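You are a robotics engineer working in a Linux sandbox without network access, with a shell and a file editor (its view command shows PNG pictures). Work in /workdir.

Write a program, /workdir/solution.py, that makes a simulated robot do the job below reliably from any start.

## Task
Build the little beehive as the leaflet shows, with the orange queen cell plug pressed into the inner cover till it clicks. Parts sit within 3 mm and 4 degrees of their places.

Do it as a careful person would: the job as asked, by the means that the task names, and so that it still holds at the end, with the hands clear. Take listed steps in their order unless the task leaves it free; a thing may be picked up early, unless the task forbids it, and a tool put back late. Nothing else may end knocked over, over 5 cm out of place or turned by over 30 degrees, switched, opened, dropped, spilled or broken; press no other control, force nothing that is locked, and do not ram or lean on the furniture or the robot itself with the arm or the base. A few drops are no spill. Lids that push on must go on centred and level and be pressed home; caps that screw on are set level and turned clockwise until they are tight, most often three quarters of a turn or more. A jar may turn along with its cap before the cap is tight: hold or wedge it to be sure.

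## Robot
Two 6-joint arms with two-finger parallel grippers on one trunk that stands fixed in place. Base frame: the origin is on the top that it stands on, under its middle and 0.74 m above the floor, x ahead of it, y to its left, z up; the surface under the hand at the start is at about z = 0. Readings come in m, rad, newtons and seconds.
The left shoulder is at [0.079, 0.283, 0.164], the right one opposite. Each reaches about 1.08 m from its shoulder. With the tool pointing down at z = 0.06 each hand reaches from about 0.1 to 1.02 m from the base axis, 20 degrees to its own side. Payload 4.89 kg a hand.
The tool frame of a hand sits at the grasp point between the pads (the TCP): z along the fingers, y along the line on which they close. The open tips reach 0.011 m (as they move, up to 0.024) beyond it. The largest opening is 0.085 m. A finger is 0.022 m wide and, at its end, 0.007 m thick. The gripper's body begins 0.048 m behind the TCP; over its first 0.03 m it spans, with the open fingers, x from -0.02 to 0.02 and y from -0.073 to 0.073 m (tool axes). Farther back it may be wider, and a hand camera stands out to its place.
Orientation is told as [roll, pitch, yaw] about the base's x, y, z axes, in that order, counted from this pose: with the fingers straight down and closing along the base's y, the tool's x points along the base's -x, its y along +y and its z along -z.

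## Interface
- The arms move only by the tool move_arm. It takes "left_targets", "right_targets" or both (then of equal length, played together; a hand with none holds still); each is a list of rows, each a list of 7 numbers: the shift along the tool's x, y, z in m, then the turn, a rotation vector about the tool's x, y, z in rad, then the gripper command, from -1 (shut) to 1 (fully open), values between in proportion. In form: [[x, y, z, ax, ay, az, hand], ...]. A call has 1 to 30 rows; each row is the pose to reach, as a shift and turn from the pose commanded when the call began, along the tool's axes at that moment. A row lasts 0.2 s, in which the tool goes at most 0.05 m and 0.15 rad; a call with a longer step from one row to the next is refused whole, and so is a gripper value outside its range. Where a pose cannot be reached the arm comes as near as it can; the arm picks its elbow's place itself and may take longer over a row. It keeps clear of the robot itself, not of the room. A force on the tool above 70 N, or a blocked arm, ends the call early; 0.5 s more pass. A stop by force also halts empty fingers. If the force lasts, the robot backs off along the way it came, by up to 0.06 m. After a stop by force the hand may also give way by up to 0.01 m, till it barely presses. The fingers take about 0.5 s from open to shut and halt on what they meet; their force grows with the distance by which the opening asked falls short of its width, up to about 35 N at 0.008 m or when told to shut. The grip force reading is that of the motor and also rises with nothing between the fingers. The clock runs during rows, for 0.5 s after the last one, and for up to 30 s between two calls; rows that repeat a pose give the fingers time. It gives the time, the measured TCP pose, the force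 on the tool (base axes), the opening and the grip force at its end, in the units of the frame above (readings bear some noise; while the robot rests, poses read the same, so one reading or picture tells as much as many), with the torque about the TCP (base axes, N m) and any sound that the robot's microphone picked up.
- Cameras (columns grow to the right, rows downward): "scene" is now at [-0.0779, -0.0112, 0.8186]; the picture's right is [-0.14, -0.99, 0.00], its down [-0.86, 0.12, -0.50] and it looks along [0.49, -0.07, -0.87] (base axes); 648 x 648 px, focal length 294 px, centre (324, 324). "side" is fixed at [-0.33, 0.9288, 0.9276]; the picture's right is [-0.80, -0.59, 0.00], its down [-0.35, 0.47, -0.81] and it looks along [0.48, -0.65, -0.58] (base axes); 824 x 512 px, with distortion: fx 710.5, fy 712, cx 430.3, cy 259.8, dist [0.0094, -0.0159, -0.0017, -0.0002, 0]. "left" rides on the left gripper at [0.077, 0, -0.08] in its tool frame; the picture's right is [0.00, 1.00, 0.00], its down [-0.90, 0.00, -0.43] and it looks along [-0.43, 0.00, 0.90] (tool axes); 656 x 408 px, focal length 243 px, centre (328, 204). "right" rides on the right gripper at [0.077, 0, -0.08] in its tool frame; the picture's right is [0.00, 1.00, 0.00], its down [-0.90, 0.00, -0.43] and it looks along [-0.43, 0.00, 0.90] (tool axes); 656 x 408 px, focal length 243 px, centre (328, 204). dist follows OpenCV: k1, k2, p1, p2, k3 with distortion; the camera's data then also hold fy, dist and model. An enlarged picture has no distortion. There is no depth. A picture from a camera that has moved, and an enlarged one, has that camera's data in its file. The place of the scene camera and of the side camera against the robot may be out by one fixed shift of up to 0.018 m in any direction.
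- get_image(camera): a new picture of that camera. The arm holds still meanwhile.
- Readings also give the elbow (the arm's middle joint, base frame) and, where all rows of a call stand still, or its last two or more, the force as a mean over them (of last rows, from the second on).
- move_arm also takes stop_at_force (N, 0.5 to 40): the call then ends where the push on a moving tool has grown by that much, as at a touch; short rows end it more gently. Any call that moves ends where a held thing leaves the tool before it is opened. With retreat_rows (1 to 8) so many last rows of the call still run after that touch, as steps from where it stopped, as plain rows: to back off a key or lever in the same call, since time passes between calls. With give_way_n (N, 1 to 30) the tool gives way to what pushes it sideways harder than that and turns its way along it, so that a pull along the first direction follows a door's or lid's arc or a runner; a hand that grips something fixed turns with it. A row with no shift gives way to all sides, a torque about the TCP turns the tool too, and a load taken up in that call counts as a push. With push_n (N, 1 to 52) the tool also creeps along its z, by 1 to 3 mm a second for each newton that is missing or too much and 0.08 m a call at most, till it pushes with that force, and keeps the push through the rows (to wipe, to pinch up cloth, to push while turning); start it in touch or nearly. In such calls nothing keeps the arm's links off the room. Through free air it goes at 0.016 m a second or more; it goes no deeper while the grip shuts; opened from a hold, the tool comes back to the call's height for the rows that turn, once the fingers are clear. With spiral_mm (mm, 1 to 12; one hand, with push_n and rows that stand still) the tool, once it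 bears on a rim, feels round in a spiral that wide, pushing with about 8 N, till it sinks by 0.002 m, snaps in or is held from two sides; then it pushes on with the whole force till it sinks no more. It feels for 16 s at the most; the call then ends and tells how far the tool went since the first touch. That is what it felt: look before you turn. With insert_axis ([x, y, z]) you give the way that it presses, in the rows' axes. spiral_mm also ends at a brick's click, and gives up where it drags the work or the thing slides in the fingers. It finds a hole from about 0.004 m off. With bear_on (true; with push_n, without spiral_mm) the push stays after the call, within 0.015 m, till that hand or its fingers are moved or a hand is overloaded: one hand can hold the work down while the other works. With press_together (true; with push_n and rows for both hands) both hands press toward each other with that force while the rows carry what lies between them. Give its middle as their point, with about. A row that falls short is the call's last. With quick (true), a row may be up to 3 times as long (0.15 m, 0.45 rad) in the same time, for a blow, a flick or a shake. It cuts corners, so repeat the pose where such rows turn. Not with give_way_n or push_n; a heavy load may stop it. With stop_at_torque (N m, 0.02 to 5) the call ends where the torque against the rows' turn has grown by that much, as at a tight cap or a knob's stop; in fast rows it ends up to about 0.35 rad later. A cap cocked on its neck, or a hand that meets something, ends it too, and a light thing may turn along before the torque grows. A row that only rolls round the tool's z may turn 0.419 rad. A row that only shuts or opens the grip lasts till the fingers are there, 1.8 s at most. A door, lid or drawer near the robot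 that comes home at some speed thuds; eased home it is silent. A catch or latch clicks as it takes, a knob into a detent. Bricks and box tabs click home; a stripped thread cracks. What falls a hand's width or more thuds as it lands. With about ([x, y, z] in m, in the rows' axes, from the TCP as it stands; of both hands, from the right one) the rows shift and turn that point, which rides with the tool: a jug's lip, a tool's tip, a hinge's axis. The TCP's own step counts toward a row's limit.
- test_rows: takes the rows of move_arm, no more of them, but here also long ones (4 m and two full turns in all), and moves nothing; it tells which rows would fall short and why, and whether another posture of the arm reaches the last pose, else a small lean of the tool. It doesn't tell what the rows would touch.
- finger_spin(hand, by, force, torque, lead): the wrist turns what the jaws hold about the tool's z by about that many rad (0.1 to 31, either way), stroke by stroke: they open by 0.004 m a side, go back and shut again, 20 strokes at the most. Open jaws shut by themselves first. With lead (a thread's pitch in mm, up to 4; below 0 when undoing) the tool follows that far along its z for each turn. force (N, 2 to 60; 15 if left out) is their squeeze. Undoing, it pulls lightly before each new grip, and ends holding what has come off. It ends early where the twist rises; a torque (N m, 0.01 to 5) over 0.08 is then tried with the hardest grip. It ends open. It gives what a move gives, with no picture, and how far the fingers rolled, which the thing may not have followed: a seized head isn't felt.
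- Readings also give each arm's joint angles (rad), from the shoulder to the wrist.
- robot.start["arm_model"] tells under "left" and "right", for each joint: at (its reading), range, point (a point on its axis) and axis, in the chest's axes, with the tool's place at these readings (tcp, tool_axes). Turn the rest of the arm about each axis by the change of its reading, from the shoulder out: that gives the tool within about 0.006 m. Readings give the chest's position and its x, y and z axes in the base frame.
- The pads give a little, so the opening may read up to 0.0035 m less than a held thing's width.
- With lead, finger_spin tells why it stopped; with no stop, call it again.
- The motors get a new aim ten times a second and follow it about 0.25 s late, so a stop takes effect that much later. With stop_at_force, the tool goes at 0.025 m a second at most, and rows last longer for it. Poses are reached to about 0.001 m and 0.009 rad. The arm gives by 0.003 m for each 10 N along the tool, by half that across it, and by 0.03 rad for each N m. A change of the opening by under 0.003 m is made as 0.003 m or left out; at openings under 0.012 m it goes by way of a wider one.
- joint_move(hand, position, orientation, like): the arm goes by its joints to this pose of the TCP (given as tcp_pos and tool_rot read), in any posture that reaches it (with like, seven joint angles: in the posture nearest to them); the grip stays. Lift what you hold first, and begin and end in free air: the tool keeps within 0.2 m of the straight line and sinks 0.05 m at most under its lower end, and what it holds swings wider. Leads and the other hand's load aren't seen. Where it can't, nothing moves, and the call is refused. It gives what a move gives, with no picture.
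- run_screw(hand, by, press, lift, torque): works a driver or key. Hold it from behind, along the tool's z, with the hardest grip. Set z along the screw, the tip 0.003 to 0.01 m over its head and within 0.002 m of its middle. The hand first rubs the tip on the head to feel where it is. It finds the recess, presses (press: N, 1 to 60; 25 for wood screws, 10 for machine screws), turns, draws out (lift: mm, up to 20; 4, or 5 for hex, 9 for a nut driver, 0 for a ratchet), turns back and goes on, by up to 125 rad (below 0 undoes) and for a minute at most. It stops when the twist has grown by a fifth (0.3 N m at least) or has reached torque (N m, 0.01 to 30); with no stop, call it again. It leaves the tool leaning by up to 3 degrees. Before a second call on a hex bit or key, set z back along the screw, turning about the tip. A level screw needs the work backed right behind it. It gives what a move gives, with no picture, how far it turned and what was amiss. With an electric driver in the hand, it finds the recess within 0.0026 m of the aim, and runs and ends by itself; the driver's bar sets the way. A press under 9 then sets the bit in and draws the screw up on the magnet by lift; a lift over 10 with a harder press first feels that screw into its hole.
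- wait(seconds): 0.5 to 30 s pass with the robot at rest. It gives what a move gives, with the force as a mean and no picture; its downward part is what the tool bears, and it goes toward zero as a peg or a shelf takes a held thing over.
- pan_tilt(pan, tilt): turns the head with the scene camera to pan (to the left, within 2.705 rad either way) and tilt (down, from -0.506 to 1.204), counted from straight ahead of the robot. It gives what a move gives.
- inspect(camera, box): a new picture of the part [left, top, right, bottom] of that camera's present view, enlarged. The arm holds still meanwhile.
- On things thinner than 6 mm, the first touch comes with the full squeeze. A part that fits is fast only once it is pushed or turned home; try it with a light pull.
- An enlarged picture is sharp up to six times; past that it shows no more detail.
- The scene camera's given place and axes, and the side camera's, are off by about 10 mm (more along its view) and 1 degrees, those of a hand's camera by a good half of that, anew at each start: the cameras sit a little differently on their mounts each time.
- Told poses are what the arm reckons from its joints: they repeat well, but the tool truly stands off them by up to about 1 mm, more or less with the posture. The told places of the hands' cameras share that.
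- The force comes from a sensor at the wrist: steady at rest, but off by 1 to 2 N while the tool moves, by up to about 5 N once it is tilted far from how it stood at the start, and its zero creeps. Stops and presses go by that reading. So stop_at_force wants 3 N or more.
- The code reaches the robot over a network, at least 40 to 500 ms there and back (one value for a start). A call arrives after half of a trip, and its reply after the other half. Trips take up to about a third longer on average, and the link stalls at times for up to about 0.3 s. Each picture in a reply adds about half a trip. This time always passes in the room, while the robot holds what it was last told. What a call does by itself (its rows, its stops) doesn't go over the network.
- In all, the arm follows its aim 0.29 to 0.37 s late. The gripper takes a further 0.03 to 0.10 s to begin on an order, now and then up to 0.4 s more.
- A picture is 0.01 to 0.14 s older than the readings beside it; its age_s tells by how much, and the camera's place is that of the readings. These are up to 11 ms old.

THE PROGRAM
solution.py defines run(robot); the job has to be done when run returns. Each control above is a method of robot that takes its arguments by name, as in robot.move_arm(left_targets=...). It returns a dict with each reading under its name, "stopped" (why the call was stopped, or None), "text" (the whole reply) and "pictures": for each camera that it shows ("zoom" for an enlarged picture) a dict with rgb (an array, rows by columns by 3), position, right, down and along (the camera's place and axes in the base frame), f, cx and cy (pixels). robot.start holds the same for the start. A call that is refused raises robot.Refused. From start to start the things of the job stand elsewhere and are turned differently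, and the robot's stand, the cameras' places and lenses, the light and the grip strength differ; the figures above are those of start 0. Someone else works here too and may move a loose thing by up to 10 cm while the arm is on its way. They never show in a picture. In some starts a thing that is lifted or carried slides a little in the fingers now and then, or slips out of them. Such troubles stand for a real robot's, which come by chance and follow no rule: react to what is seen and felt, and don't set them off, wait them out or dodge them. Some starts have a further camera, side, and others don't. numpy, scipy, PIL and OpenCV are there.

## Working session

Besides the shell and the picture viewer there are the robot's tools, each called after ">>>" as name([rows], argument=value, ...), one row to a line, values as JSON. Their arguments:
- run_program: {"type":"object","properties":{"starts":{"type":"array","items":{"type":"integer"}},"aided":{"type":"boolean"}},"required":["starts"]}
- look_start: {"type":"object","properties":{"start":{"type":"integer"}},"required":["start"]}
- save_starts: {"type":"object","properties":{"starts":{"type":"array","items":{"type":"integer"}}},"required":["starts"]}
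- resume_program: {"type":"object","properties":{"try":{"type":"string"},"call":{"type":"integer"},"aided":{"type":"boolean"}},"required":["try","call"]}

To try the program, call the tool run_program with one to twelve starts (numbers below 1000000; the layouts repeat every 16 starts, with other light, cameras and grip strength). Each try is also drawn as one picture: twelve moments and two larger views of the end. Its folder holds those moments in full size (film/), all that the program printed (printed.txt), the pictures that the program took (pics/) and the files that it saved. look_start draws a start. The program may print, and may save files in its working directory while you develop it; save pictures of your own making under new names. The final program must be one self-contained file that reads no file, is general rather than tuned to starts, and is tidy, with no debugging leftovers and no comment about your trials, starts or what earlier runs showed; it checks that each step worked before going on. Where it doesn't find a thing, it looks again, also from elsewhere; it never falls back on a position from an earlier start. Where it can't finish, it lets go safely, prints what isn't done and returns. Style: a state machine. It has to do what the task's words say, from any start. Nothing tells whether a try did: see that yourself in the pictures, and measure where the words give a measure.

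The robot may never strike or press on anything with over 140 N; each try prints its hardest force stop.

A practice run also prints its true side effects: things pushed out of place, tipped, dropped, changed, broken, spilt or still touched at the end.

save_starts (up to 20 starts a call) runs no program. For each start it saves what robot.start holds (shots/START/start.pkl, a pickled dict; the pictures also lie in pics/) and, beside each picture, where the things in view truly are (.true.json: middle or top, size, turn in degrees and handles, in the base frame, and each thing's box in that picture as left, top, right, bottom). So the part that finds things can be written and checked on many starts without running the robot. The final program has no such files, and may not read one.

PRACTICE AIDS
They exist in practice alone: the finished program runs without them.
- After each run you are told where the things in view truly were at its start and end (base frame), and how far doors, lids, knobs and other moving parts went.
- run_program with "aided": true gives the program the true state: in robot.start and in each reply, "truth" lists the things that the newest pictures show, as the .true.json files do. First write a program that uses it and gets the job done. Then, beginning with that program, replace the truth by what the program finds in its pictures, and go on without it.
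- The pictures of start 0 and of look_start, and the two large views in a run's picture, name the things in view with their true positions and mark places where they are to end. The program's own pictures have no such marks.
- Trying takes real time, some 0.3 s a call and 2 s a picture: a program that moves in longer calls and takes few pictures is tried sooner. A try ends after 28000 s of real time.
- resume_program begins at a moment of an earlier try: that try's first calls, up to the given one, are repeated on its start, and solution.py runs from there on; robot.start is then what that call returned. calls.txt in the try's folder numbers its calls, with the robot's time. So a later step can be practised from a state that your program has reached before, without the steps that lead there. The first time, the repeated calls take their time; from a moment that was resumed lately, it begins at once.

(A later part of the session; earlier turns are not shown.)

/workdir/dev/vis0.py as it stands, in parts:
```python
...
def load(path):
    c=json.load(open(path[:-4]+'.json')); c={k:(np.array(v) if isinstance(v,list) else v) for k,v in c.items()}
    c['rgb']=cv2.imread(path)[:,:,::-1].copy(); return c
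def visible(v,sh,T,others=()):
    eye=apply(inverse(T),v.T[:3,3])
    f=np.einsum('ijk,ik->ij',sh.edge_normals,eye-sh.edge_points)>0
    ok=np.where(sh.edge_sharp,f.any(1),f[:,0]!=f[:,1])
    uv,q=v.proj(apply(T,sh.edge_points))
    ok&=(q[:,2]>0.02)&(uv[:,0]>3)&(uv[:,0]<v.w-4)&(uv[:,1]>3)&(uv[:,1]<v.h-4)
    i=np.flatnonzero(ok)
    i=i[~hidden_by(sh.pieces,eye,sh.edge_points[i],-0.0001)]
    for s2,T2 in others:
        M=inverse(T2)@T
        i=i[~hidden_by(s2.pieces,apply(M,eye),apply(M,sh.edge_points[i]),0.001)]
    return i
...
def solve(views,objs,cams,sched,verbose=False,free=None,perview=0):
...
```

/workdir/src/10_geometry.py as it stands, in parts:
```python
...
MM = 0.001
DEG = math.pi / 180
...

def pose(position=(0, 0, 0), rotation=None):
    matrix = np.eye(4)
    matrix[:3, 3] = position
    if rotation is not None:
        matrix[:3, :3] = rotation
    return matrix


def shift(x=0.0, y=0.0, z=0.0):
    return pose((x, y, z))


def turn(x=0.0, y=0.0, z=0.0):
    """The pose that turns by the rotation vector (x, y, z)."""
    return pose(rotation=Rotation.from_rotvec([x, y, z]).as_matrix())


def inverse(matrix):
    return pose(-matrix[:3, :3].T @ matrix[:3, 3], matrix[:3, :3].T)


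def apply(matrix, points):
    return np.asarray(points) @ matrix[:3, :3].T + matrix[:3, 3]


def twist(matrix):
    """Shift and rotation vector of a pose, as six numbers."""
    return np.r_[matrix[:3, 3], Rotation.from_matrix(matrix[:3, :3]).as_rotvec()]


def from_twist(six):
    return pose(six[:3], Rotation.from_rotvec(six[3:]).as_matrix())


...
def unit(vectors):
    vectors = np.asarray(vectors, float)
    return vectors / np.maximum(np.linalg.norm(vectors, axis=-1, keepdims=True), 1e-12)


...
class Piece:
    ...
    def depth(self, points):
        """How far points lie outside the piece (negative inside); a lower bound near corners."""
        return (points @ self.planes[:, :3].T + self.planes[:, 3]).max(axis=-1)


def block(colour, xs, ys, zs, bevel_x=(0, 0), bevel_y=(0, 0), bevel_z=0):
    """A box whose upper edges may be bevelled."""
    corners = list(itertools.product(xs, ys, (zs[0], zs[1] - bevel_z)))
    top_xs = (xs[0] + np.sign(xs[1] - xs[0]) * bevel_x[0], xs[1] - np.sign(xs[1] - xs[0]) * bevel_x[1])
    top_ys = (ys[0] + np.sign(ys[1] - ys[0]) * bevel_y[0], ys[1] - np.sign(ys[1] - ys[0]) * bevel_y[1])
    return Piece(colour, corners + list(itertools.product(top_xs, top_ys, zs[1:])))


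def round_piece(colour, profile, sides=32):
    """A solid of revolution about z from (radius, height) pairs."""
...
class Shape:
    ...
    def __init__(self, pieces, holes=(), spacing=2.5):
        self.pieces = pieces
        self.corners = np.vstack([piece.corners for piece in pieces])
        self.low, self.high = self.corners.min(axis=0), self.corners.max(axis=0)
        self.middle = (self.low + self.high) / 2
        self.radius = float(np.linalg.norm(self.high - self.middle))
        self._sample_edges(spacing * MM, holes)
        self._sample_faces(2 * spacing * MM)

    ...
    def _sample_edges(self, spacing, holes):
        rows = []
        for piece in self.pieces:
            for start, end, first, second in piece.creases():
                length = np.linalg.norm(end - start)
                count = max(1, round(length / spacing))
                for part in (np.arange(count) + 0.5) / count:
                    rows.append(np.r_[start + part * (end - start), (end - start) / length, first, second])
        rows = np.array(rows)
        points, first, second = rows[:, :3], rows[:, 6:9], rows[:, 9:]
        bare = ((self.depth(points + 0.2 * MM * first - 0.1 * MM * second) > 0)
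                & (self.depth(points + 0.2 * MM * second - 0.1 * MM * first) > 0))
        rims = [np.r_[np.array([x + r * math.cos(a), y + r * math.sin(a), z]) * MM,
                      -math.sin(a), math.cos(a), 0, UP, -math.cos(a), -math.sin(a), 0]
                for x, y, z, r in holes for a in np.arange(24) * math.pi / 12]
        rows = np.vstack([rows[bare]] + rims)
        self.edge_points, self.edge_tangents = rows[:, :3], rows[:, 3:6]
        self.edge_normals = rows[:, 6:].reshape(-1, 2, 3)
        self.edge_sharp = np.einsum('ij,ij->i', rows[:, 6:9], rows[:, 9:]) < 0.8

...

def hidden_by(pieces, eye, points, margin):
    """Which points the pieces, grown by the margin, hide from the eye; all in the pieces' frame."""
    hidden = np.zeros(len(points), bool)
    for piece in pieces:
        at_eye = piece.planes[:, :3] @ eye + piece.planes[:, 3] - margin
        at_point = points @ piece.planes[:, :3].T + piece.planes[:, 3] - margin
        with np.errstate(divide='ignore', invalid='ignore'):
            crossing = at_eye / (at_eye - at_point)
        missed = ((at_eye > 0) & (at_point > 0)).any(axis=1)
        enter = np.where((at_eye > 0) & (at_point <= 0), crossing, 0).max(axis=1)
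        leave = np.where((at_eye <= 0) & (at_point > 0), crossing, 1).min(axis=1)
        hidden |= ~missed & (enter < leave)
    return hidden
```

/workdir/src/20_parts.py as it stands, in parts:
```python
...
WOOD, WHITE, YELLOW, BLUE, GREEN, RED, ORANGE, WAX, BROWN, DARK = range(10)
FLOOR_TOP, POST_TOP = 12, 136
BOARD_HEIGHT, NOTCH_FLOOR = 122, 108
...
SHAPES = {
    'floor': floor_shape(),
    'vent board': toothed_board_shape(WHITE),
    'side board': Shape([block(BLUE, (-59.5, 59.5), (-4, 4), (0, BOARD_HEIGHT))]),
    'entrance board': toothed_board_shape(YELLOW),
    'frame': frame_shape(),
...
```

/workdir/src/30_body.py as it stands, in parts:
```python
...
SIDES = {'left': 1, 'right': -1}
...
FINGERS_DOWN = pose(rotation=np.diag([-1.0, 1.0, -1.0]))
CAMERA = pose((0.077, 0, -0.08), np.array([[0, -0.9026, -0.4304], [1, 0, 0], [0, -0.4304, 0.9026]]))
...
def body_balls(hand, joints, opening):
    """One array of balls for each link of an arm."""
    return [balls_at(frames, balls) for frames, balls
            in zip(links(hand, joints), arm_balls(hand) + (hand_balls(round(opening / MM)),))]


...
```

View /workdir/tmp/a.png

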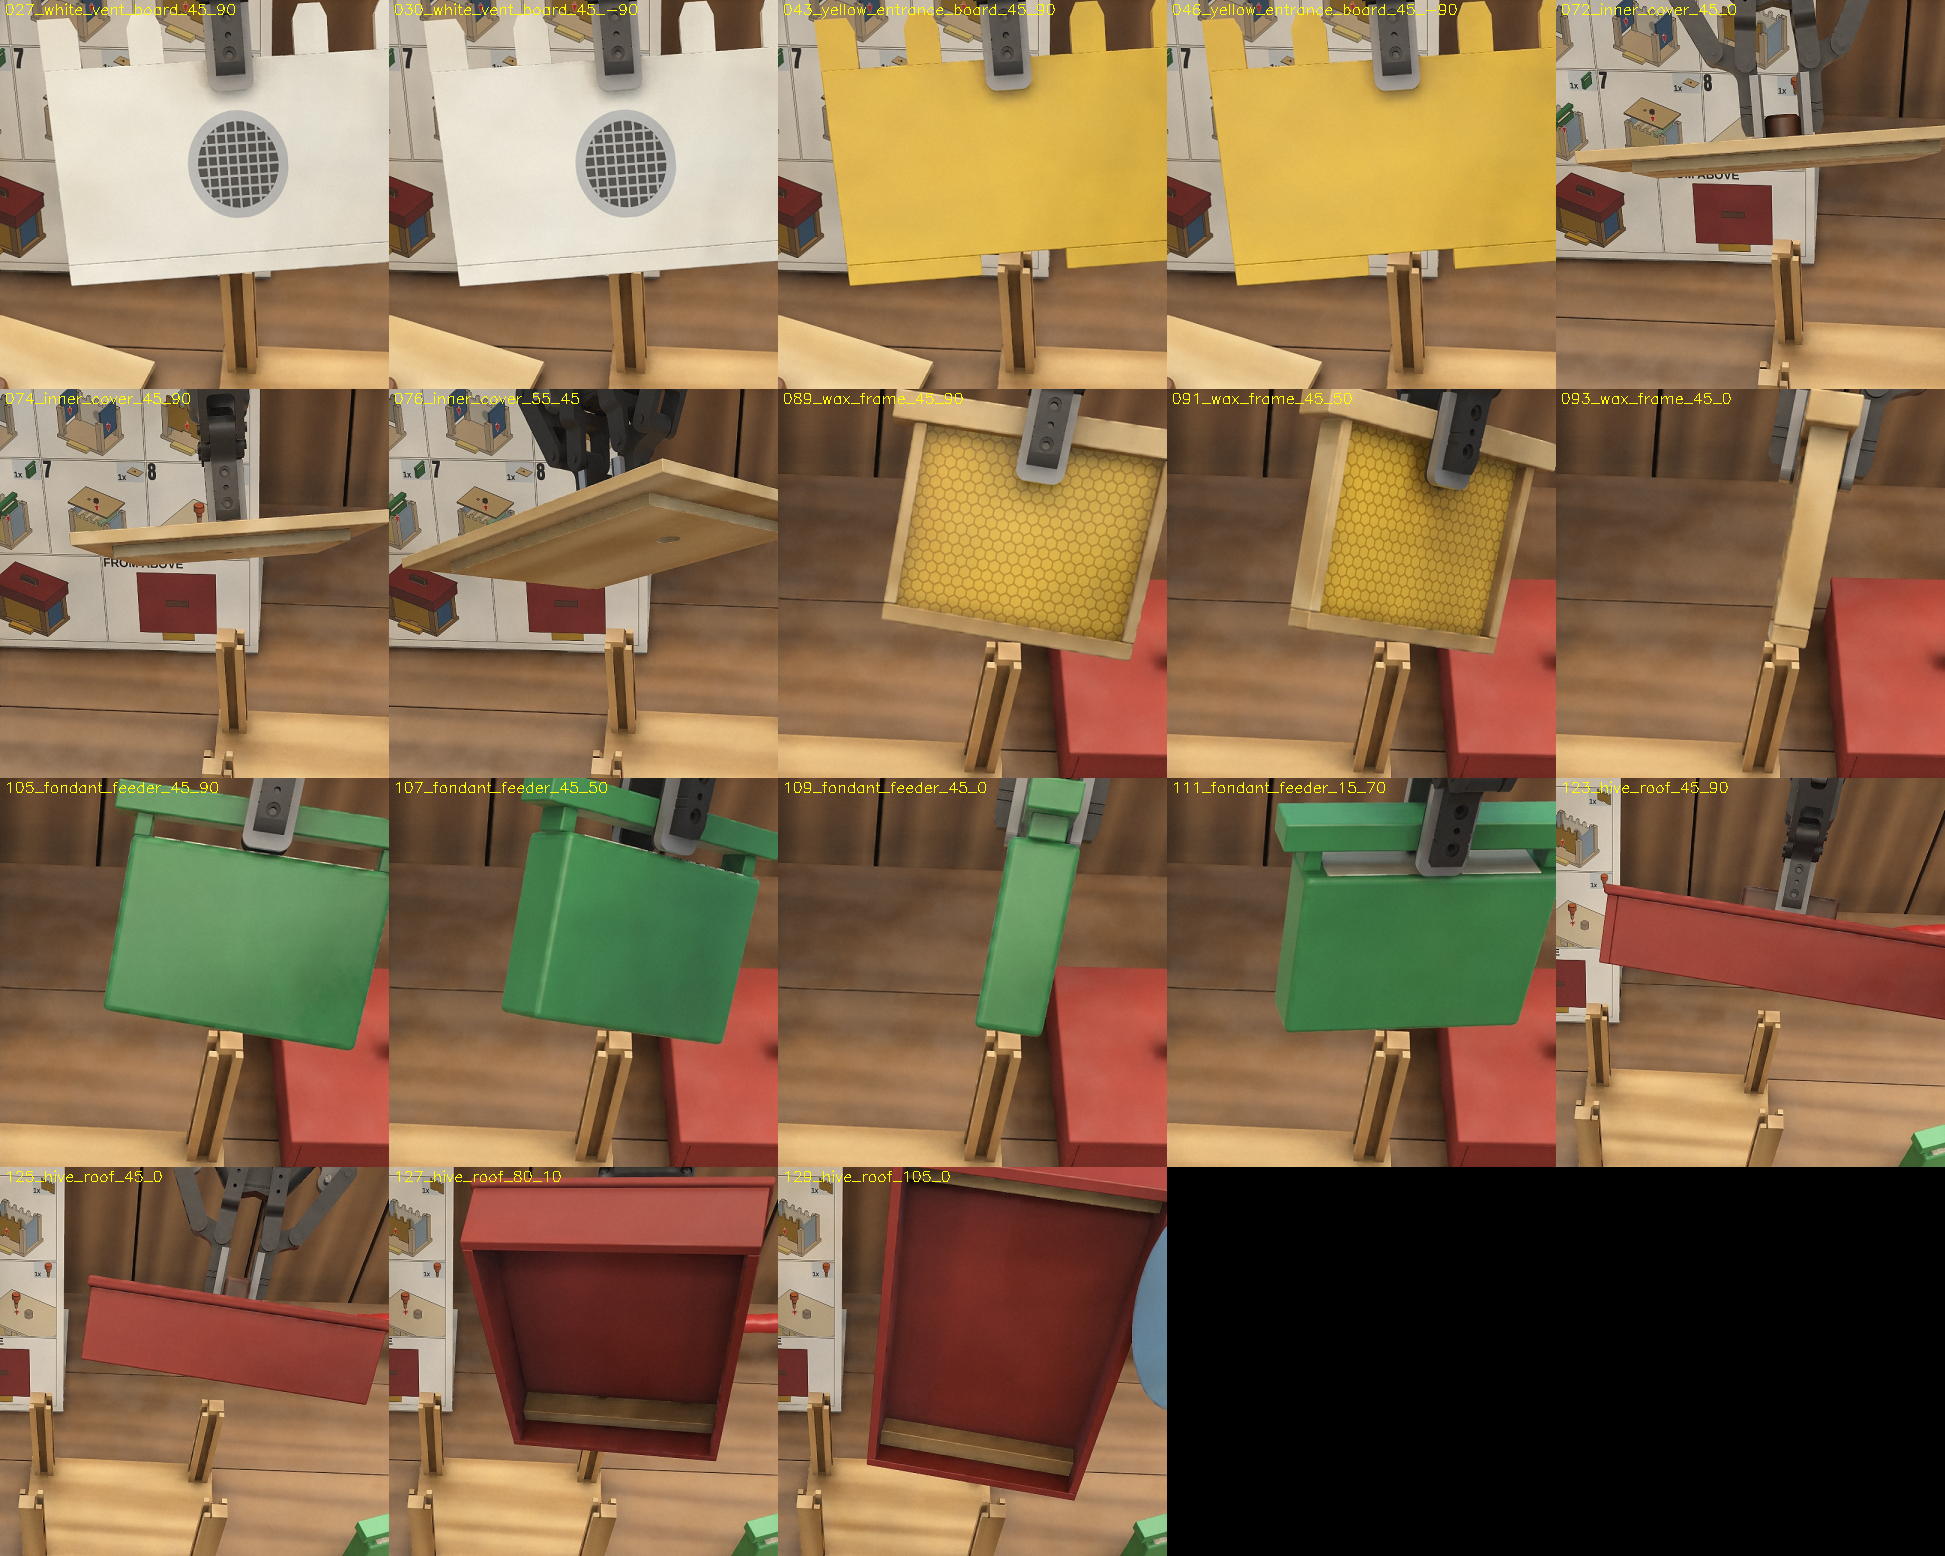

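```bash
cd /workdir && cat > src/40_views.py <<'E'


# ---------------------------------------------------------------- pictures, and fitting shapes to their edges

class Camera:
    """What is learnt about a camera during the job: how it sits on its mount, and its colour cast."""

    def __init__(self, name):
        self.name = name
        self.fix = np.eye(4)
        self.doubt = np.repeat((0.012, 0.02) if name == 'scene' else (0.006, 0.01), 3)
        self.table_colour = None


class View:
    """One picture, with the balls of the robot's body that may be in its way."""

    def __init__(self, camera, picture, body):
        self.camera, self.rgb = camera, picture['rgb']
        self.focal, self.centre = picture['f'], np.array([picture['cx'], picture['cy']]) - 0.5
        axes = Rotation.from_matrix(np.c_[picture['right'], picture['down'], picture['along']]).as_matrix()
        self.told = pose(picture['position'], axes)
        self.size = np.array(self.rgb.shape[1::-1])
        self.body = body[np.linalg.norm(body[:, :3] - self.told[:3, 3], axis=1) > body[:, 3] + 0.015]
        self.tones = cv2.GaussianBlur(np.log(self.rgb.astype(np.float32) + 25), (0, 0), 0.8)

    @property
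    def where(self):
        return self.told @ self.camera.fix

    def project(self, points):
        """The pixels of points, and the points in the camera's frame."""
        local = apply(inverse(self.where), points)
        return local[..., :2] / np.maximum(local[..., 2:], 1e-3) * self.focal + self.centre, local

    def rays(self, pixels):
        local = np.c_[(pixels - self.centre) / self.focal, np.ones(len(pixels))]
        return unit(local @ self.where[:3, :3].T)

    def behind_body(self, rays, reach):
        """Which rays meet the robot before they have gone so far."""
        offsets = self.body[:, :3] - self.where[:3, 3]
        along = rays @ offsets.T
        inside = self.body[:, 3] ** 2 - (offsets ** 2).sum(axis=1) + along ** 2
        return ((inside > 0) & (along > 0) & (along < np.reshape(reach, (-1, 1)))).any(axis=1)

    def in_sight(self, shape, where, points, others):
        """Which of a shape's points lie in the picture with nothing before them."""
        eye, placed = self.where[:3, 3], apply(where, points)
        pixels, local = self.project(placed)
        seen = (local[:, 2] > 0.02) & ((pixels > 3) & (pixels < self.size - 4)).all(axis=1)
        seen[seen] = ~self.behind_body(unit(placed[seen] - eye), np.linalg.norm(local[seen], axis=1))
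        seen[seen] = ~shape.hides(apply(inverse(where), eye), points[seen], -0.1 * MM)
        for other in others:
            back = inverse(other.where)
            seen[seen] = ~other.shape.hides(apply(back, eye), apply(back, placed[seen]), 0.3 * MM)
        return seen


class Edges:
    """The edges of a placed shape that a view should show, and the picture's own edges beside them."""

    def __init__(self, view, shape, where, others, reach, most=400):
        facing = np.einsum('ijk,ik->ij', shape.edge_normals,
                           apply(inverse(where), view.where[:3, 3]) - shape.edge_points) > 0
        chosen = np.flatnonzero(np.where(shape.edge_sharp, facing.any(axis=1), facing[:, 0] != facing[:, 1]))
        chosen = chosen[::1 + len(chosen) // (2 * most)]
        chosen = chosen[view.in_sight(shape, where, shape.edge_points[chosen], others)]
        self.view, self.points = view, shape.edge_points[chosen]
        self.outline = facing[chosen, 0] != facing[chosen, 1]
        self.pixels, local = view.project(apply(where, self.points))
        ahead = unit(view.project(apply(where, self.points + 1e-4 * shape.edge_tangents[chosen]))[0] - self.pixels)
        self.across = ahead[:, ::-1] * (-1, 1)
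        self.pixel_size = (np.median(local[:, 2]) if len(chosen) else 1.0) / view.focal
        self.reach = int(np.clip(reach / self.pixel_size, 3, 60))
        self.offsets, self.strengths = self._peaks(ahead)

    def _peaks(self, ahead):
        steps = np.arange(-self.reach - 2, self.reach + 3)
        profile = np.zeros((len(ahead), len(steps), 3), np.float32)
        for aside in (-2, 0, 2) if len(ahead) else ():
            spots = (self.pixels + aside * ahead)[:, None] + self.across[:, None] * steps[:, None]
            profile += cv2.remap(self.view.tones, spots.astype(np.float32), None, cv2.INTER_LINEAR,
                                 borderMode=cv2.BORDER_REPLICATE) / 3
        slope = np.linalg.norm(profile[:, 2:] - profile[:, :-2], axis=2)
        before, here, after = slope[:, :-2], slope[:, 1:-1], slope[:, 2:]
        offsets = steps[2:-2] + 0.5 * (before - after) / np.minimum(before - 2 * here + after, -1e-6)
        return offsets, np.where((here > before) & (here >= after), np.clip((here - 0.03) / 0.12, 0, 1), 0)

    def pull(self, where, width):
        """For each point: how far its best edge lies (px), how much that counts, and its place for the camera."""
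        pixels, local = self.view.project(apply(where, self.points))
        misses = self.offsets - np.einsum('ij,ij->i', pixels - self.pixels, self.across)[:, None]
        weights = self.strengths / (1 + (misses / width) ** 2) ** 2
        best = np.arange(len(pixels)), weights.argmax(axis=1)
        return misses[best], weights[best], local


def adjust(sightings, reaches, others=(), cameras=()):
    """Moves things, and the given cameras, till the things' edges lie on those in the views.

    A sighting is (thing, views, pivot, spread): the thing may stray from its present pose by
    about the six spreads along and about the axes of the pivot, a pose in the thing's frame.
    """
    things = [thing for thing, _, _, _ in sightings]
    priors = [thing.where for thing in things]
    count = 6 * (len(things) + len(cameras))
    stiffness = 1 / np.concatenate([spread for *_, spread in sightings] + [camera.doubt for camera in cameras]) ** 2
    for reach in reaches:
        found = [(k, Edges(view, thing.shape, thing.where, [t for t in (*things, *others) if t is not thing], reach))
                 for k, (thing, views, _, _) in enumerate(sightings) for view in views]
        for narrowing in (0.7, 0.55, 0.4, 0.3):
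            strayed = [twist(inverse(prior @ pivot) @ thing.where @ pivot)
                       for prior, (thing, _, pivot, _) in zip(priors, sightings)]
            strayed = np.concatenate(strayed + [twist(camera.fix) for camera in cameras])
            normal, right = np.diag(stiffness), -stiffness * strayed
            for k, edges in found:
                thing, _, pivot, _ = sightings[k]
                misses, weights, local = edges.pull(thing.where, max(0.8, narrowing * edges.reach))
                slopes = np.c_[edges.across, -np.einsum('ij,ij->i', edges.across, local[:, :2] / local[:, 2:])]
                slopes *= edges.view.focal / local[:, 2:]
                pushes = slopes @ edges.view.where[:3, :3].T @ (thing.where @ pivot)[:3, :3]
                rows = np.zeros((len(local), count))
                rows[:, 6 * k:6 * k + 6] = np.c_[pushes, np.cross(apply(inverse(pivot), edges.points), pushes)]
                if edges.view.camera in cameras:
                    column = 6 * (len(things) + cameras.index(edges.view.camera))
                    rows[:, column:column + 6] = -np.c_[slopes, np.cross(local, slopes)]
                weights = weights / (1 + (1.5 * MM / edges.pixel_size) ** 2) / max(1, len(local) / 200)
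                normal += rows.T @ (rows * weights[:, None])
                right += rows.T @ (weights * misses)
            steps = np.linalg.solve(normal, right).reshape(-1, 6)
            for (thing, _, pivot, _), step in zip(sightings, steps):
                thing.where = thing.where @ pivot @ from_twist(step) @ inverse(pivot)
            for camera, step in zip(cameras, steps[len(things):]):
                camera.fix = camera.fix @ from_twist(step)
E
python3 - <<'E'
import re
s=open('/workdir/src/10_geometry.py').read()
a=s.index('\n\ndef hidden_by')
s=s[:a]+'''
    def hides(self, eye, points, margin):
        """Which points the shape, grown by the margin, hides from the eye; all in the shape's frame."""
        hidden = self.box.hides(eye, points, margin)
        if hidden.any():
            hidden[hidden] = np.any([piece.hides(eye, points[hidden], margin) for piece in self.pieces], axis=0)
        return hidden
'''
s=s.replace('''        return (points @ self.planes[:, :3].T + self.planes[:, 3]).max(axis=-1)
''','''        return (points @ self.planes[:, :3].T + self.planes[:, 3]).max(axis=-1)

    def hides(self, eye, points, margin):
        at_eye = self.planes[:, :3] @ eye + self.planes[:, 3] - margin
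        at_point = points @ self.planes[:, :3].T + self.planes[:, 3] - margin
        with np.errstate(divide='ignore', invalid='ignore'):
            crossing = at_eye / (at_eye - at_point)
        missed = ((at_eye > 0) & (at_point > 0)).any(axis=1)
        enter = np.where((at_eye > 0) & (at_point <= 0), crossing, 0).max(axis=1)
        leave = np.where((at_eye <= 0) & (at_point > 0), crossing, 1).min(axis=1)
        return ~missed & (enter < leave)
''')
s=s.replace('''        self.radius = float''','''        self.box = block(None, *np.c_[self.low, self.high] / MM)
        self.radius = float''')
open('/workdir/src/10_geometry.py','w').write(s)
E
cat > dev/lib.py <<'E'
# dev: load final modules + helpers to read logs
import pickle,glob,sys,time,os
_upto=globals().get('UPTO','99')
for _f in sorted(glob.glob('/workdir/src/*.py')):
    if os.path.basename(_f)[:2]<=_upto: exec(compile(open(_f).read(),_f,'exec'))
np.set_printoptions(precision=2,suppress=True,linewidth=200)
if 'Thing' not in globals():
    class Thing:
        def __init__(s,kind,where): s.kind=kind; s.shape=SHAPES.get(kind); s.where=where
def pic(c):
    c=dict(c); c['rgb']=cv2.imdecode(np.frombuffer(c['rgb'],np.uint8),1); return c
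def tool_of(r,h): return pose(r[h+'_tcp_pos'],Rotation.from_euler('xyz',r[h+'_tool_rot']).as_matrix())@FINGERS_DOWN
def body_of(r): return np.vstack([b[0] for h in SIDES for b in body_balls(h,np.delete(r[h+'_joint angles'],2),r[h+'_width'])])
def log_views(path,cams):
    L=pickle.load(open(path+'/log.pkl','rb')); last={}; out={}
    for i,(n,kw,r) in enumerate(L):
        if 'left_tcp_pos' in r: last=r
        if n in('get_image','inspect') and 'pictures' in r:
            out[i]=(lambda c=list(r['pictures'].values())[0],cam=kw['camera'],last=last: View(cams[cam],pic(c),body_of(last)),kw['camera'],last,r)
    return L,out
def draw(v,things,sc=1,col=(0,255,0)):
    im=cv2.resize(v.rgb,None,fx=sc,fy=sc,interpolation=cv2.INTER_CUBIC).copy()
    for t in things:
        e=Edges(v,t.shape,t.where,[o for o in things if o is not t],0.002,2000)
        for u in (e.pixels+0.5)*sc-0.5: cv2.circle(im,(int(round(u[0]*16)),int(round(u[1]*16))),8,col,-1,cv2.LINE_AA,4)
    return im[:,:,::-1]
def mosaic(ims,n,path='/workdir/tmp/a.png',sc=1):
    H=max(i.shape[0] for i in ims);W=max(i.shape[1] for i in ims); m=np.zeros((H*((len(ims)+n-1)//n),W*n,3),np.uint8)
    for k,i in enumerate(ims): m[k//n*H:k//n*H+i.shape[0],k%n*W:k%n*W+i.shape[1]]=i
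    cv2.imwrite(path,cv2.resize(m,None,fx=sc,fy=sc,interpolation=cv2.INTER_AREA))
def six(T): return twist(T)*[1e3,1e3,1e3,1/DEG,1/DEG,1/DEG]
E
sed -i 's/FLOOR_TOP, POST_TOP = 12, 136/FLOOR_TOP, POST_TOP = 14, 136/' src/20_parts.py
cat > tmp/cal.py <<'E'
exec(open('dev/lib.py').read())
cams={n:Camera(n) for n in('left','right','scene')}
L,V=log_views('runs/009_start0',cams)
UPRIGHT=np.array([.02,.02,1e-5,1e-5,1e-5,.1])
for mode in('told','tcp','after'):
  for h in SIDES:
    cams[h].fix=np.eye(4); vs=[]
    for i,(mk,cam,last,r) in V.items():
        if r.get('note')=='cal '+h:
            v=mk(); aft=L[i+1][2]
            if mode=='told': print(i,six(inverse(tool_of(last,h)@CAMERA)@v.told),six(inverse(tool_of(aft,h)@CAMERA)@v.told),six(inverse(tool_of(aft,h))@tool_of(last,h)))
            if mode=='tcp': v.told=tool_of(last,h)@CAMERA
            if mode=='after': v.told=tool_of(aft,h)@CAMERA
            vs.append(v)
    t=Thing('floor',shift(0.403,0.01)@turn(z=85*DEG)@shift(y=0.015)); t0=time.time()
    adjust([(t,vs,np.eye(4),UPRIGHT)],[.014,.01,.006,.004,.002,.002],cameras=[cams[h]])
    print(mode,h,six(t.where),six(cams[h].fix),round(time.time()-t0,2))
    E=[]
    for v in vs:
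        u=Thing('floor',t.where); adjust([(u,[v],np.eye(4),np.array([.01]*3+[.03]*3))],[.003,.002,.001]); E.append(six(shift(z=-.1)@inverse(t.where)@u.where@shift(z=.1)))
    print('   per-view sd',np.std(E,0),'mean',np.mean(E,0))
E
python3 tmp/cal.py
```

```text
5 [-0.26  1.14 -0.31  0.14  0.1   0.13] [ 0.08  0.87 -0.45  0.02  0.    0.02] [ 0.14  0.22 -0.16  0.14 -0.11 -0.05]
8 [-0.35  0.89 -0.74 -0.04 -0.03 -0.  ] [-0.42  0.87 -0.92 -0.    0.07 -0.06] [ 0.15  0.17 -0.1  -0.07  0.04 -0.1 ]
11 [-1.14  0.21  0.06 -0.04  0.09  0.06] [-0.87  0.25 -0.07 -0.04 -0.02  0.01] [ 0.02  0.11 -0.13  0.11 -0.   -0.  ]
14 [-0.13 -0.73 -0.55 -0.1  -0.21 -0.19] [-0.83 -0.52 -0.32  0.01  0.05 -0.07] [-0.13 -0.3   0.27 -0.29  0.11  0.  ]
17 [-0.91 -0.76 -0.11 -0.1   0.02  0.01] [-1.   -0.59 -0.28  0.01 -0.   -0.05] [ 0.07 -0.1  -0.07  0.04  0.11 -0.04]
20 [-0.07 -0.62 -0.69 -0.03 -0.05 -0.04] [ 0.02 -0.67 -0.79 -0.03 -0.05 -0.04] [ 0.08  0.09 -0.06  0.    0.    0.  ]
23 [ 0.38 -1.45 -0.45 -0.04  0.04  0.11] [ 0.52 -0.85 -0.29  0.04 -0.07 -0.08] [-0.5   0.06 -0.    0.18  0.08 -0.12]
26 [ 1.26  0.09 -0.8   0.07 -0.08  0.04] [ 1.14 -0.06 -0.71  0.07 -0.03  0.01] [ 0.08 -0.01  0.15 -0.03  0.   -0.05]
told left [387.85  10.22   0.    -0.    -0.    85.53] [ 0.35  2.05 -0.93 -0.05  0.05  0.08] 0.5
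   per-view sd [0.11 0.09 0.11 0.03 0.03 0.01] mean [ 0.    0.02  0.16 -0.05 -0.   -0.01]
31 [ 1.3  -0.56 -0.44  0.04  0.06 -0.06] [ 1.39 -0.73 -0.22  0.    0.01  0.02] [ 0.01 -0.06  0.22  0.01 -0.04  0.1 ]
34 [ 1.19  0.39 -0.58 -0.06  0.06  0.11] [ 1.15  0.3  -0.61 -0.02 -0.02 -0.01] [ 0.14 -0.12  0.07  0.13  0.04 -0.07]
37 [ 1.29  0.45 -0.07  0.03 -0.03 -0.06] [ 0.89  0.54 -0.11 -0.08 -0.03 -0.06] [-0.23 -0.4  -0.22 -0.   -0.11 -0.  ]
40 [ 0.61  0.7  -0.33 -0.04 -0.05 -0.05] [ 0.81  0.72 -0.55 -0.04 -0.05 -0.05] [ 0.08  0.2  -0.21  0.    0.    0.  ]
43 [-0.19  1.37  0.15 -0.06  0.   -0.16] [-0.11  1.59  0.1   0.02 -0.04 -0.03] [-0.06 -0.07 -0.03 -0.02  0.08  0.14]
46 [-0.46  1.34  0.16  0.04 -0.02  0.1 ] [-0.5   1.42  0.16  0.03 -0.02 -0.02] [-0.08  0.03 -0.04  0.05 -0.01 -0.1 ]
49 [-0.41  1.12 -0.38  0.07  0.01 -0.01] [-0.36  0.92 -0.54  0.02 -0.04 -0.04] [ 0.17 -0.04 -0.13  0.06 -0.06  0.  ]
told right [389.1   11.82  -0.    -0.    -0.    85.35] [ 1.12 -0.48 -0.9   1.12 -0.26 -0.6 ] 0.55
   per-view sd [1.36 0.96 0.76 0.29 0.65 0.44] mean [-0.56 -0.67  0.97  0.2  -0.18  0.43]
tcp left [388.17  11.09   0.     0.     0.    85.65] [ 0.28  2.18 -1.29 -0.03  0.07  0.01] 0.47
   per-view sd [0.27 0.18 0.17 0.07 0.09 0.09] mean [ 0.04 -0.02  0.05  0.03 -0.01 -0.04]
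tcp right [388.06  11.14  -0.     0.     0.    85.4 ] [ 0.38 -5.31  0.52  0.57 -0.07  0.  ] 0.41
   per-view sd [0.28 0.33 0.18 0.11 0.16 0.05] mean [ 0.05 -0.18 -0.03  0.15  0.08  0.1 ]
after left [388.21  11.06  -0.     0.    -0.    85.5 ] [ 0.4   2.2  -0.97 -0.01  0.04  0.09] 0.63
   per-view sd [0.13 0.12 0.11 0.04 0.03 0.03] mean [-0.   -0.   -0.33 -0.   -0.   -0.01]
after right [387.95  11.26  -0.    -0.    -0.    85.61] [ 0.2  -4.18  0.04  0.71 -0.07 -0.32] 0.45
   per-view sd [0.47 0.44 0.14 0.18 0.26 0.08] mean [ 0.03 -0.49  0.37  0.22  0.09  0.2 ]
```

```bash
cd /workdir; ls; wc -l src/* dev/*; cat src/10_geometry.py
```

```text
dev
mos.py
pics
runs
shots
show.py
solution.py
src
start0
tile.py
tmp
  177 src/10_geometry.py
   69 src/20_parts.py
  114 src/30_body.py
  135 src/40_views.py
   94 dev/aided1.py
  105 dev/aided2.py
   35 dev/base0.py
    5 dev/dump.py
   14 dev/geo1.py
   58 dev/kit.py
   31 dev/lib.py
   19 dev/log1.py
   10 dev/logshow.py
   45 dev/probe1.py
   68 dev/probe2.py
   33 dev/probe3.py
   18 dev/rec.py
   89 dev/vis0.py
 1119 total
import functools
import itertools
import math

import cv2
import numpy as np
from scipy.spatial import ConvexHull
from scipy.spatial.transform import Rotation

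MM = 0.001
DEG = math.pi / 180
UP = np.array([0.0, 0.0, 1.0])


# ---------------------------------------------------------------- rigid poses (4 x 4 matrices)

def pose(position=(0, 0, 0), rotation=None):
    matrix = np.eye(4)
    matrix[:3, 3] = position
    if rotation is not None:
        matrix[:3, :3] = rotation
    return matrix


def shift(x=0.0, y=0.0, z=0.0):
    return pose((x, y, z))


def turn(x=0.0, y=0.0, z=0.0):
    """The pose that turns by the rotation vector (x, y, z)."""
    return pose(rotation=Rotation.from_rotvec([x, y, z]).as_matrix())


def inverse(matrix):
    return pose(-matrix[:3, :3].T @ matrix[:3, 3], matrix[:3, :3].T)


def apply(matrix, points):
    return np.asarray(points) @ matrix[:3, :3].T + matrix[:3, 3]


def twist(matrix):
    """Shift and rotation vector of a pose, as six numbers."""
    return np.r_[matrix[:3, 3], Rotation.from_matrix(matrix[:3, :3]).as_rotvec()]


def from_twist(six):
    return pose(six[:3], Rotation.from_rotvec(six[3:]).as_matrix())


def apart(first, second):
    """Distance and angle between two poses."""
    six = twist(inverse(first) @ second)
    return float(np.linalg.norm(six[:3])), float(np.linalg.norm(six[3:]))


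def yaw_of(matrix):
    return math.atan2(matrix[1, 0], matrix[0, 0])


def wrap(angle):
    return (angle + math.pi) % (2 * math.pi) - math.pi


def unit(vectors):
    vectors = np.asarray(vectors, float)
    return vectors / np.maximum(np.linalg.norm(vectors, axis=-1, keepdims=True), 1e-12)


# ---------------------------------------------------------------- shapes made of convex pieces

class Piece:
    """A convex solid of one colour, given by its corners in mm."""

    def __init__(self, colour, corners):
        self.colour = colour
        self.corners = np.unique(np.round(np.asarray(corners, float), 4), axis=0) * MM
        self.hull = ConvexHull(self.corners)
        self.planes = np.unique(np.round(self.hull.equations, 6), axis=0)

    def creases(self):
        """Each edge as its two ends and the normals of the two faces that meet there."""
        hull = self.hull
        for i, (triangle, neighbours) in enumerate(zip(hull.simplices, hull.neighbors)):
            for k, j in enumerate(neighbours):
                if j > i and hull.equations[i, :3] @ hull.equations[j, :3] < 0.9999:
                    start, end = self.corners[np.delete(triangle, k)]
                    yield start, end, hull.equations[i, :3], hull.equations[j, :3]

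    def depth(self, points):
        """How far points lie outside the piece (negative inside); a lower bound near corners."""
        return (points @ self.planes[:, :3].T + self.planes[:, 3]).max(axis=-1)

    def hides(self, eye, points, margin):
        at_eye = self.planes[:, :3] @ eye + self.planes[:, 3] - margin
        at_point = points @ self.planes[:, :3].T + self.planes[:, 3] - margin
        with np.errstate(divide='ignore', invalid='ignore'):
            crossing = at_eye / (at_eye - at_point)
        missed = ((at_eye > 0) & (at_point > 0)).any(axis=1)
        enter = np.where((at_eye > 0) & (at_point <= 0), crossing, 0).max(axis=1)
        leave = np.where((at_eye <= 0) & (at_point > 0), crossing, 1).min(axis=1)
        return ~missed & (enter < leave)


def block(colour, xs, ys, zs, bevel_x=(0, 0), bevel_y=(0, 0), bevel_z=0):
    """A box whose upper edges may be bevelled."""
    corners = list(itertools.product(xs, ys, (zs[0], zs[1] - bevel_z)))
    top_xs = (xs[0] + np.sign(xs[1] - xs[0]) * bevel_x[0], xs[1] - np.sign(xs[1] - xs[0]) * bevel_x[1])
    top_ys = (ys[0] + np.sign(ys[1] - ys[0]) * bevel_y[0], ys[1] - np.sign(ys[1] - ys[0]) * bevel_y[1])
    return Piece(colour, corners + list(itertools.product(top_xs, top_ys, zs[1:])))


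def round_piece(colour, profile, sides=32):
    """A solid of revolution about z from (radius, height) pairs."""
    angles = np.arange(sides) * 2 * math.pi / sides
    return Piece(colour, [(r * math.cos(a), r * math.sin(a), z) for r, z in profile for a in angles])


class Shape:
    """A rigid thing: its pieces, points along its edges and points on its faces."""

    def __init__(self, pieces, holes=(), spacing=2.5):
        self.pieces = pieces
        self.corners = np.vstack([piece.corners for piece in pieces])
        self.low, self.high = self.corners.min(axis=0), self.corners.max(axis=0)
        self.middle = (self.low + self.high) / 2
        self.box = block(None, *np.c_[self.low, self.high] / MM)
        self.radius = float(np.linalg.norm(self.high - self.middle))
        self._sample_edges(spacing * MM, holes)
        self._sample_faces(2 * spacing * MM)

    def depth(self, points):
        return np.min([piece.depth(points) for piece in self.pieces], axis=0)

    def _sample_edges(self, spacing, holes):
        rows = []
        for piece in self.pieces:
            for start, end, first, second in piece.creases():
                length = np.linalg.norm(end - start)
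                count = max(1, round(length / spacing))
                for part in (np.arange(count) + 0.5) / count:
                    rows.append(np.r_[start + part * (end - start), (end - start) / length, first, second])
        rows = np.array(rows)
        points, first, second = rows[:, :3], rows[:, 6:9], rows[:, 9:]
        bare = ((self.depth(points + 0.2 * MM * first - 0.1 * MM * second) > 0)
                & (self.depth(points + 0.2 * MM * second - 0.1 * MM * first) > 0))
        rims = [np.r_[np.array([x + r * math.cos(a), y + r * math.sin(a), z]) * MM,
                      -math.sin(a), math.cos(a), 0, UP, -math.cos(a), -math.sin(a), 0]
                for x, y, z, r in holes for a in np.arange(24) * math.pi / 12]
        rows = np.vstack([rows[bare]] + rims)
        self.edge_points, self.edge_tangents = rows[:, :3], rows[:, 3:6]
        self.edge_normals = rows[:, 6:].reshape(-1, 2, 3)
        self.edge_sharp = np.einsum('ij,ij->i', rows[:, 6:9], rows[:, 9:]) < 0.8

    def _sample_faces(self, spacing):
        random = np.random.default_rng(0)
        points, normals, colours = [], [], []
        for piece in self.pieces:
            triangles = piece.corners[piece.hull.simplices]
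            areas = np.linalg.norm(np.cross(triangles[:, 1] - triangles[:, 0],
                                            triangles[:, 2] - triangles[:, 0]), axis=1) / 2
            count = max(12, round(areas.sum() / spacing ** 2))
            chosen = np.searchsorted(np.cumsum(areas), (np.arange(count) + 0.5) / count * areas.sum())
            points.append(np.einsum('ij,ijk->ik', random.dirichlet(np.ones(3), count), triangles[chosen]))
            normals.append(piece.hull.equations[chosen, :3])
            colours += [piece.colour] * count
        points, normals = np.vstack(points), np.vstack(normals)
        bare = random.permutation(np.flatnonzero(self.depth(points + 0.2 * MM * normals) > 0))
        self.face_points, self.face_normals = points[bare], normals[bare]
        self.face_colours = np.array(colours)[bare]

    def hides(self, eye, points, margin):
        """Which points the shape, grown by the margin, hides from the eye; all in the shape's frame."""
        hidden = self.box.hides(eye, points, margin)
        if hidden.any():
            hidden[hidden] = np.any([piece.hides(eye, points[hidden], margin) for piece in self.pieces], axis=0)
        return hidden
```

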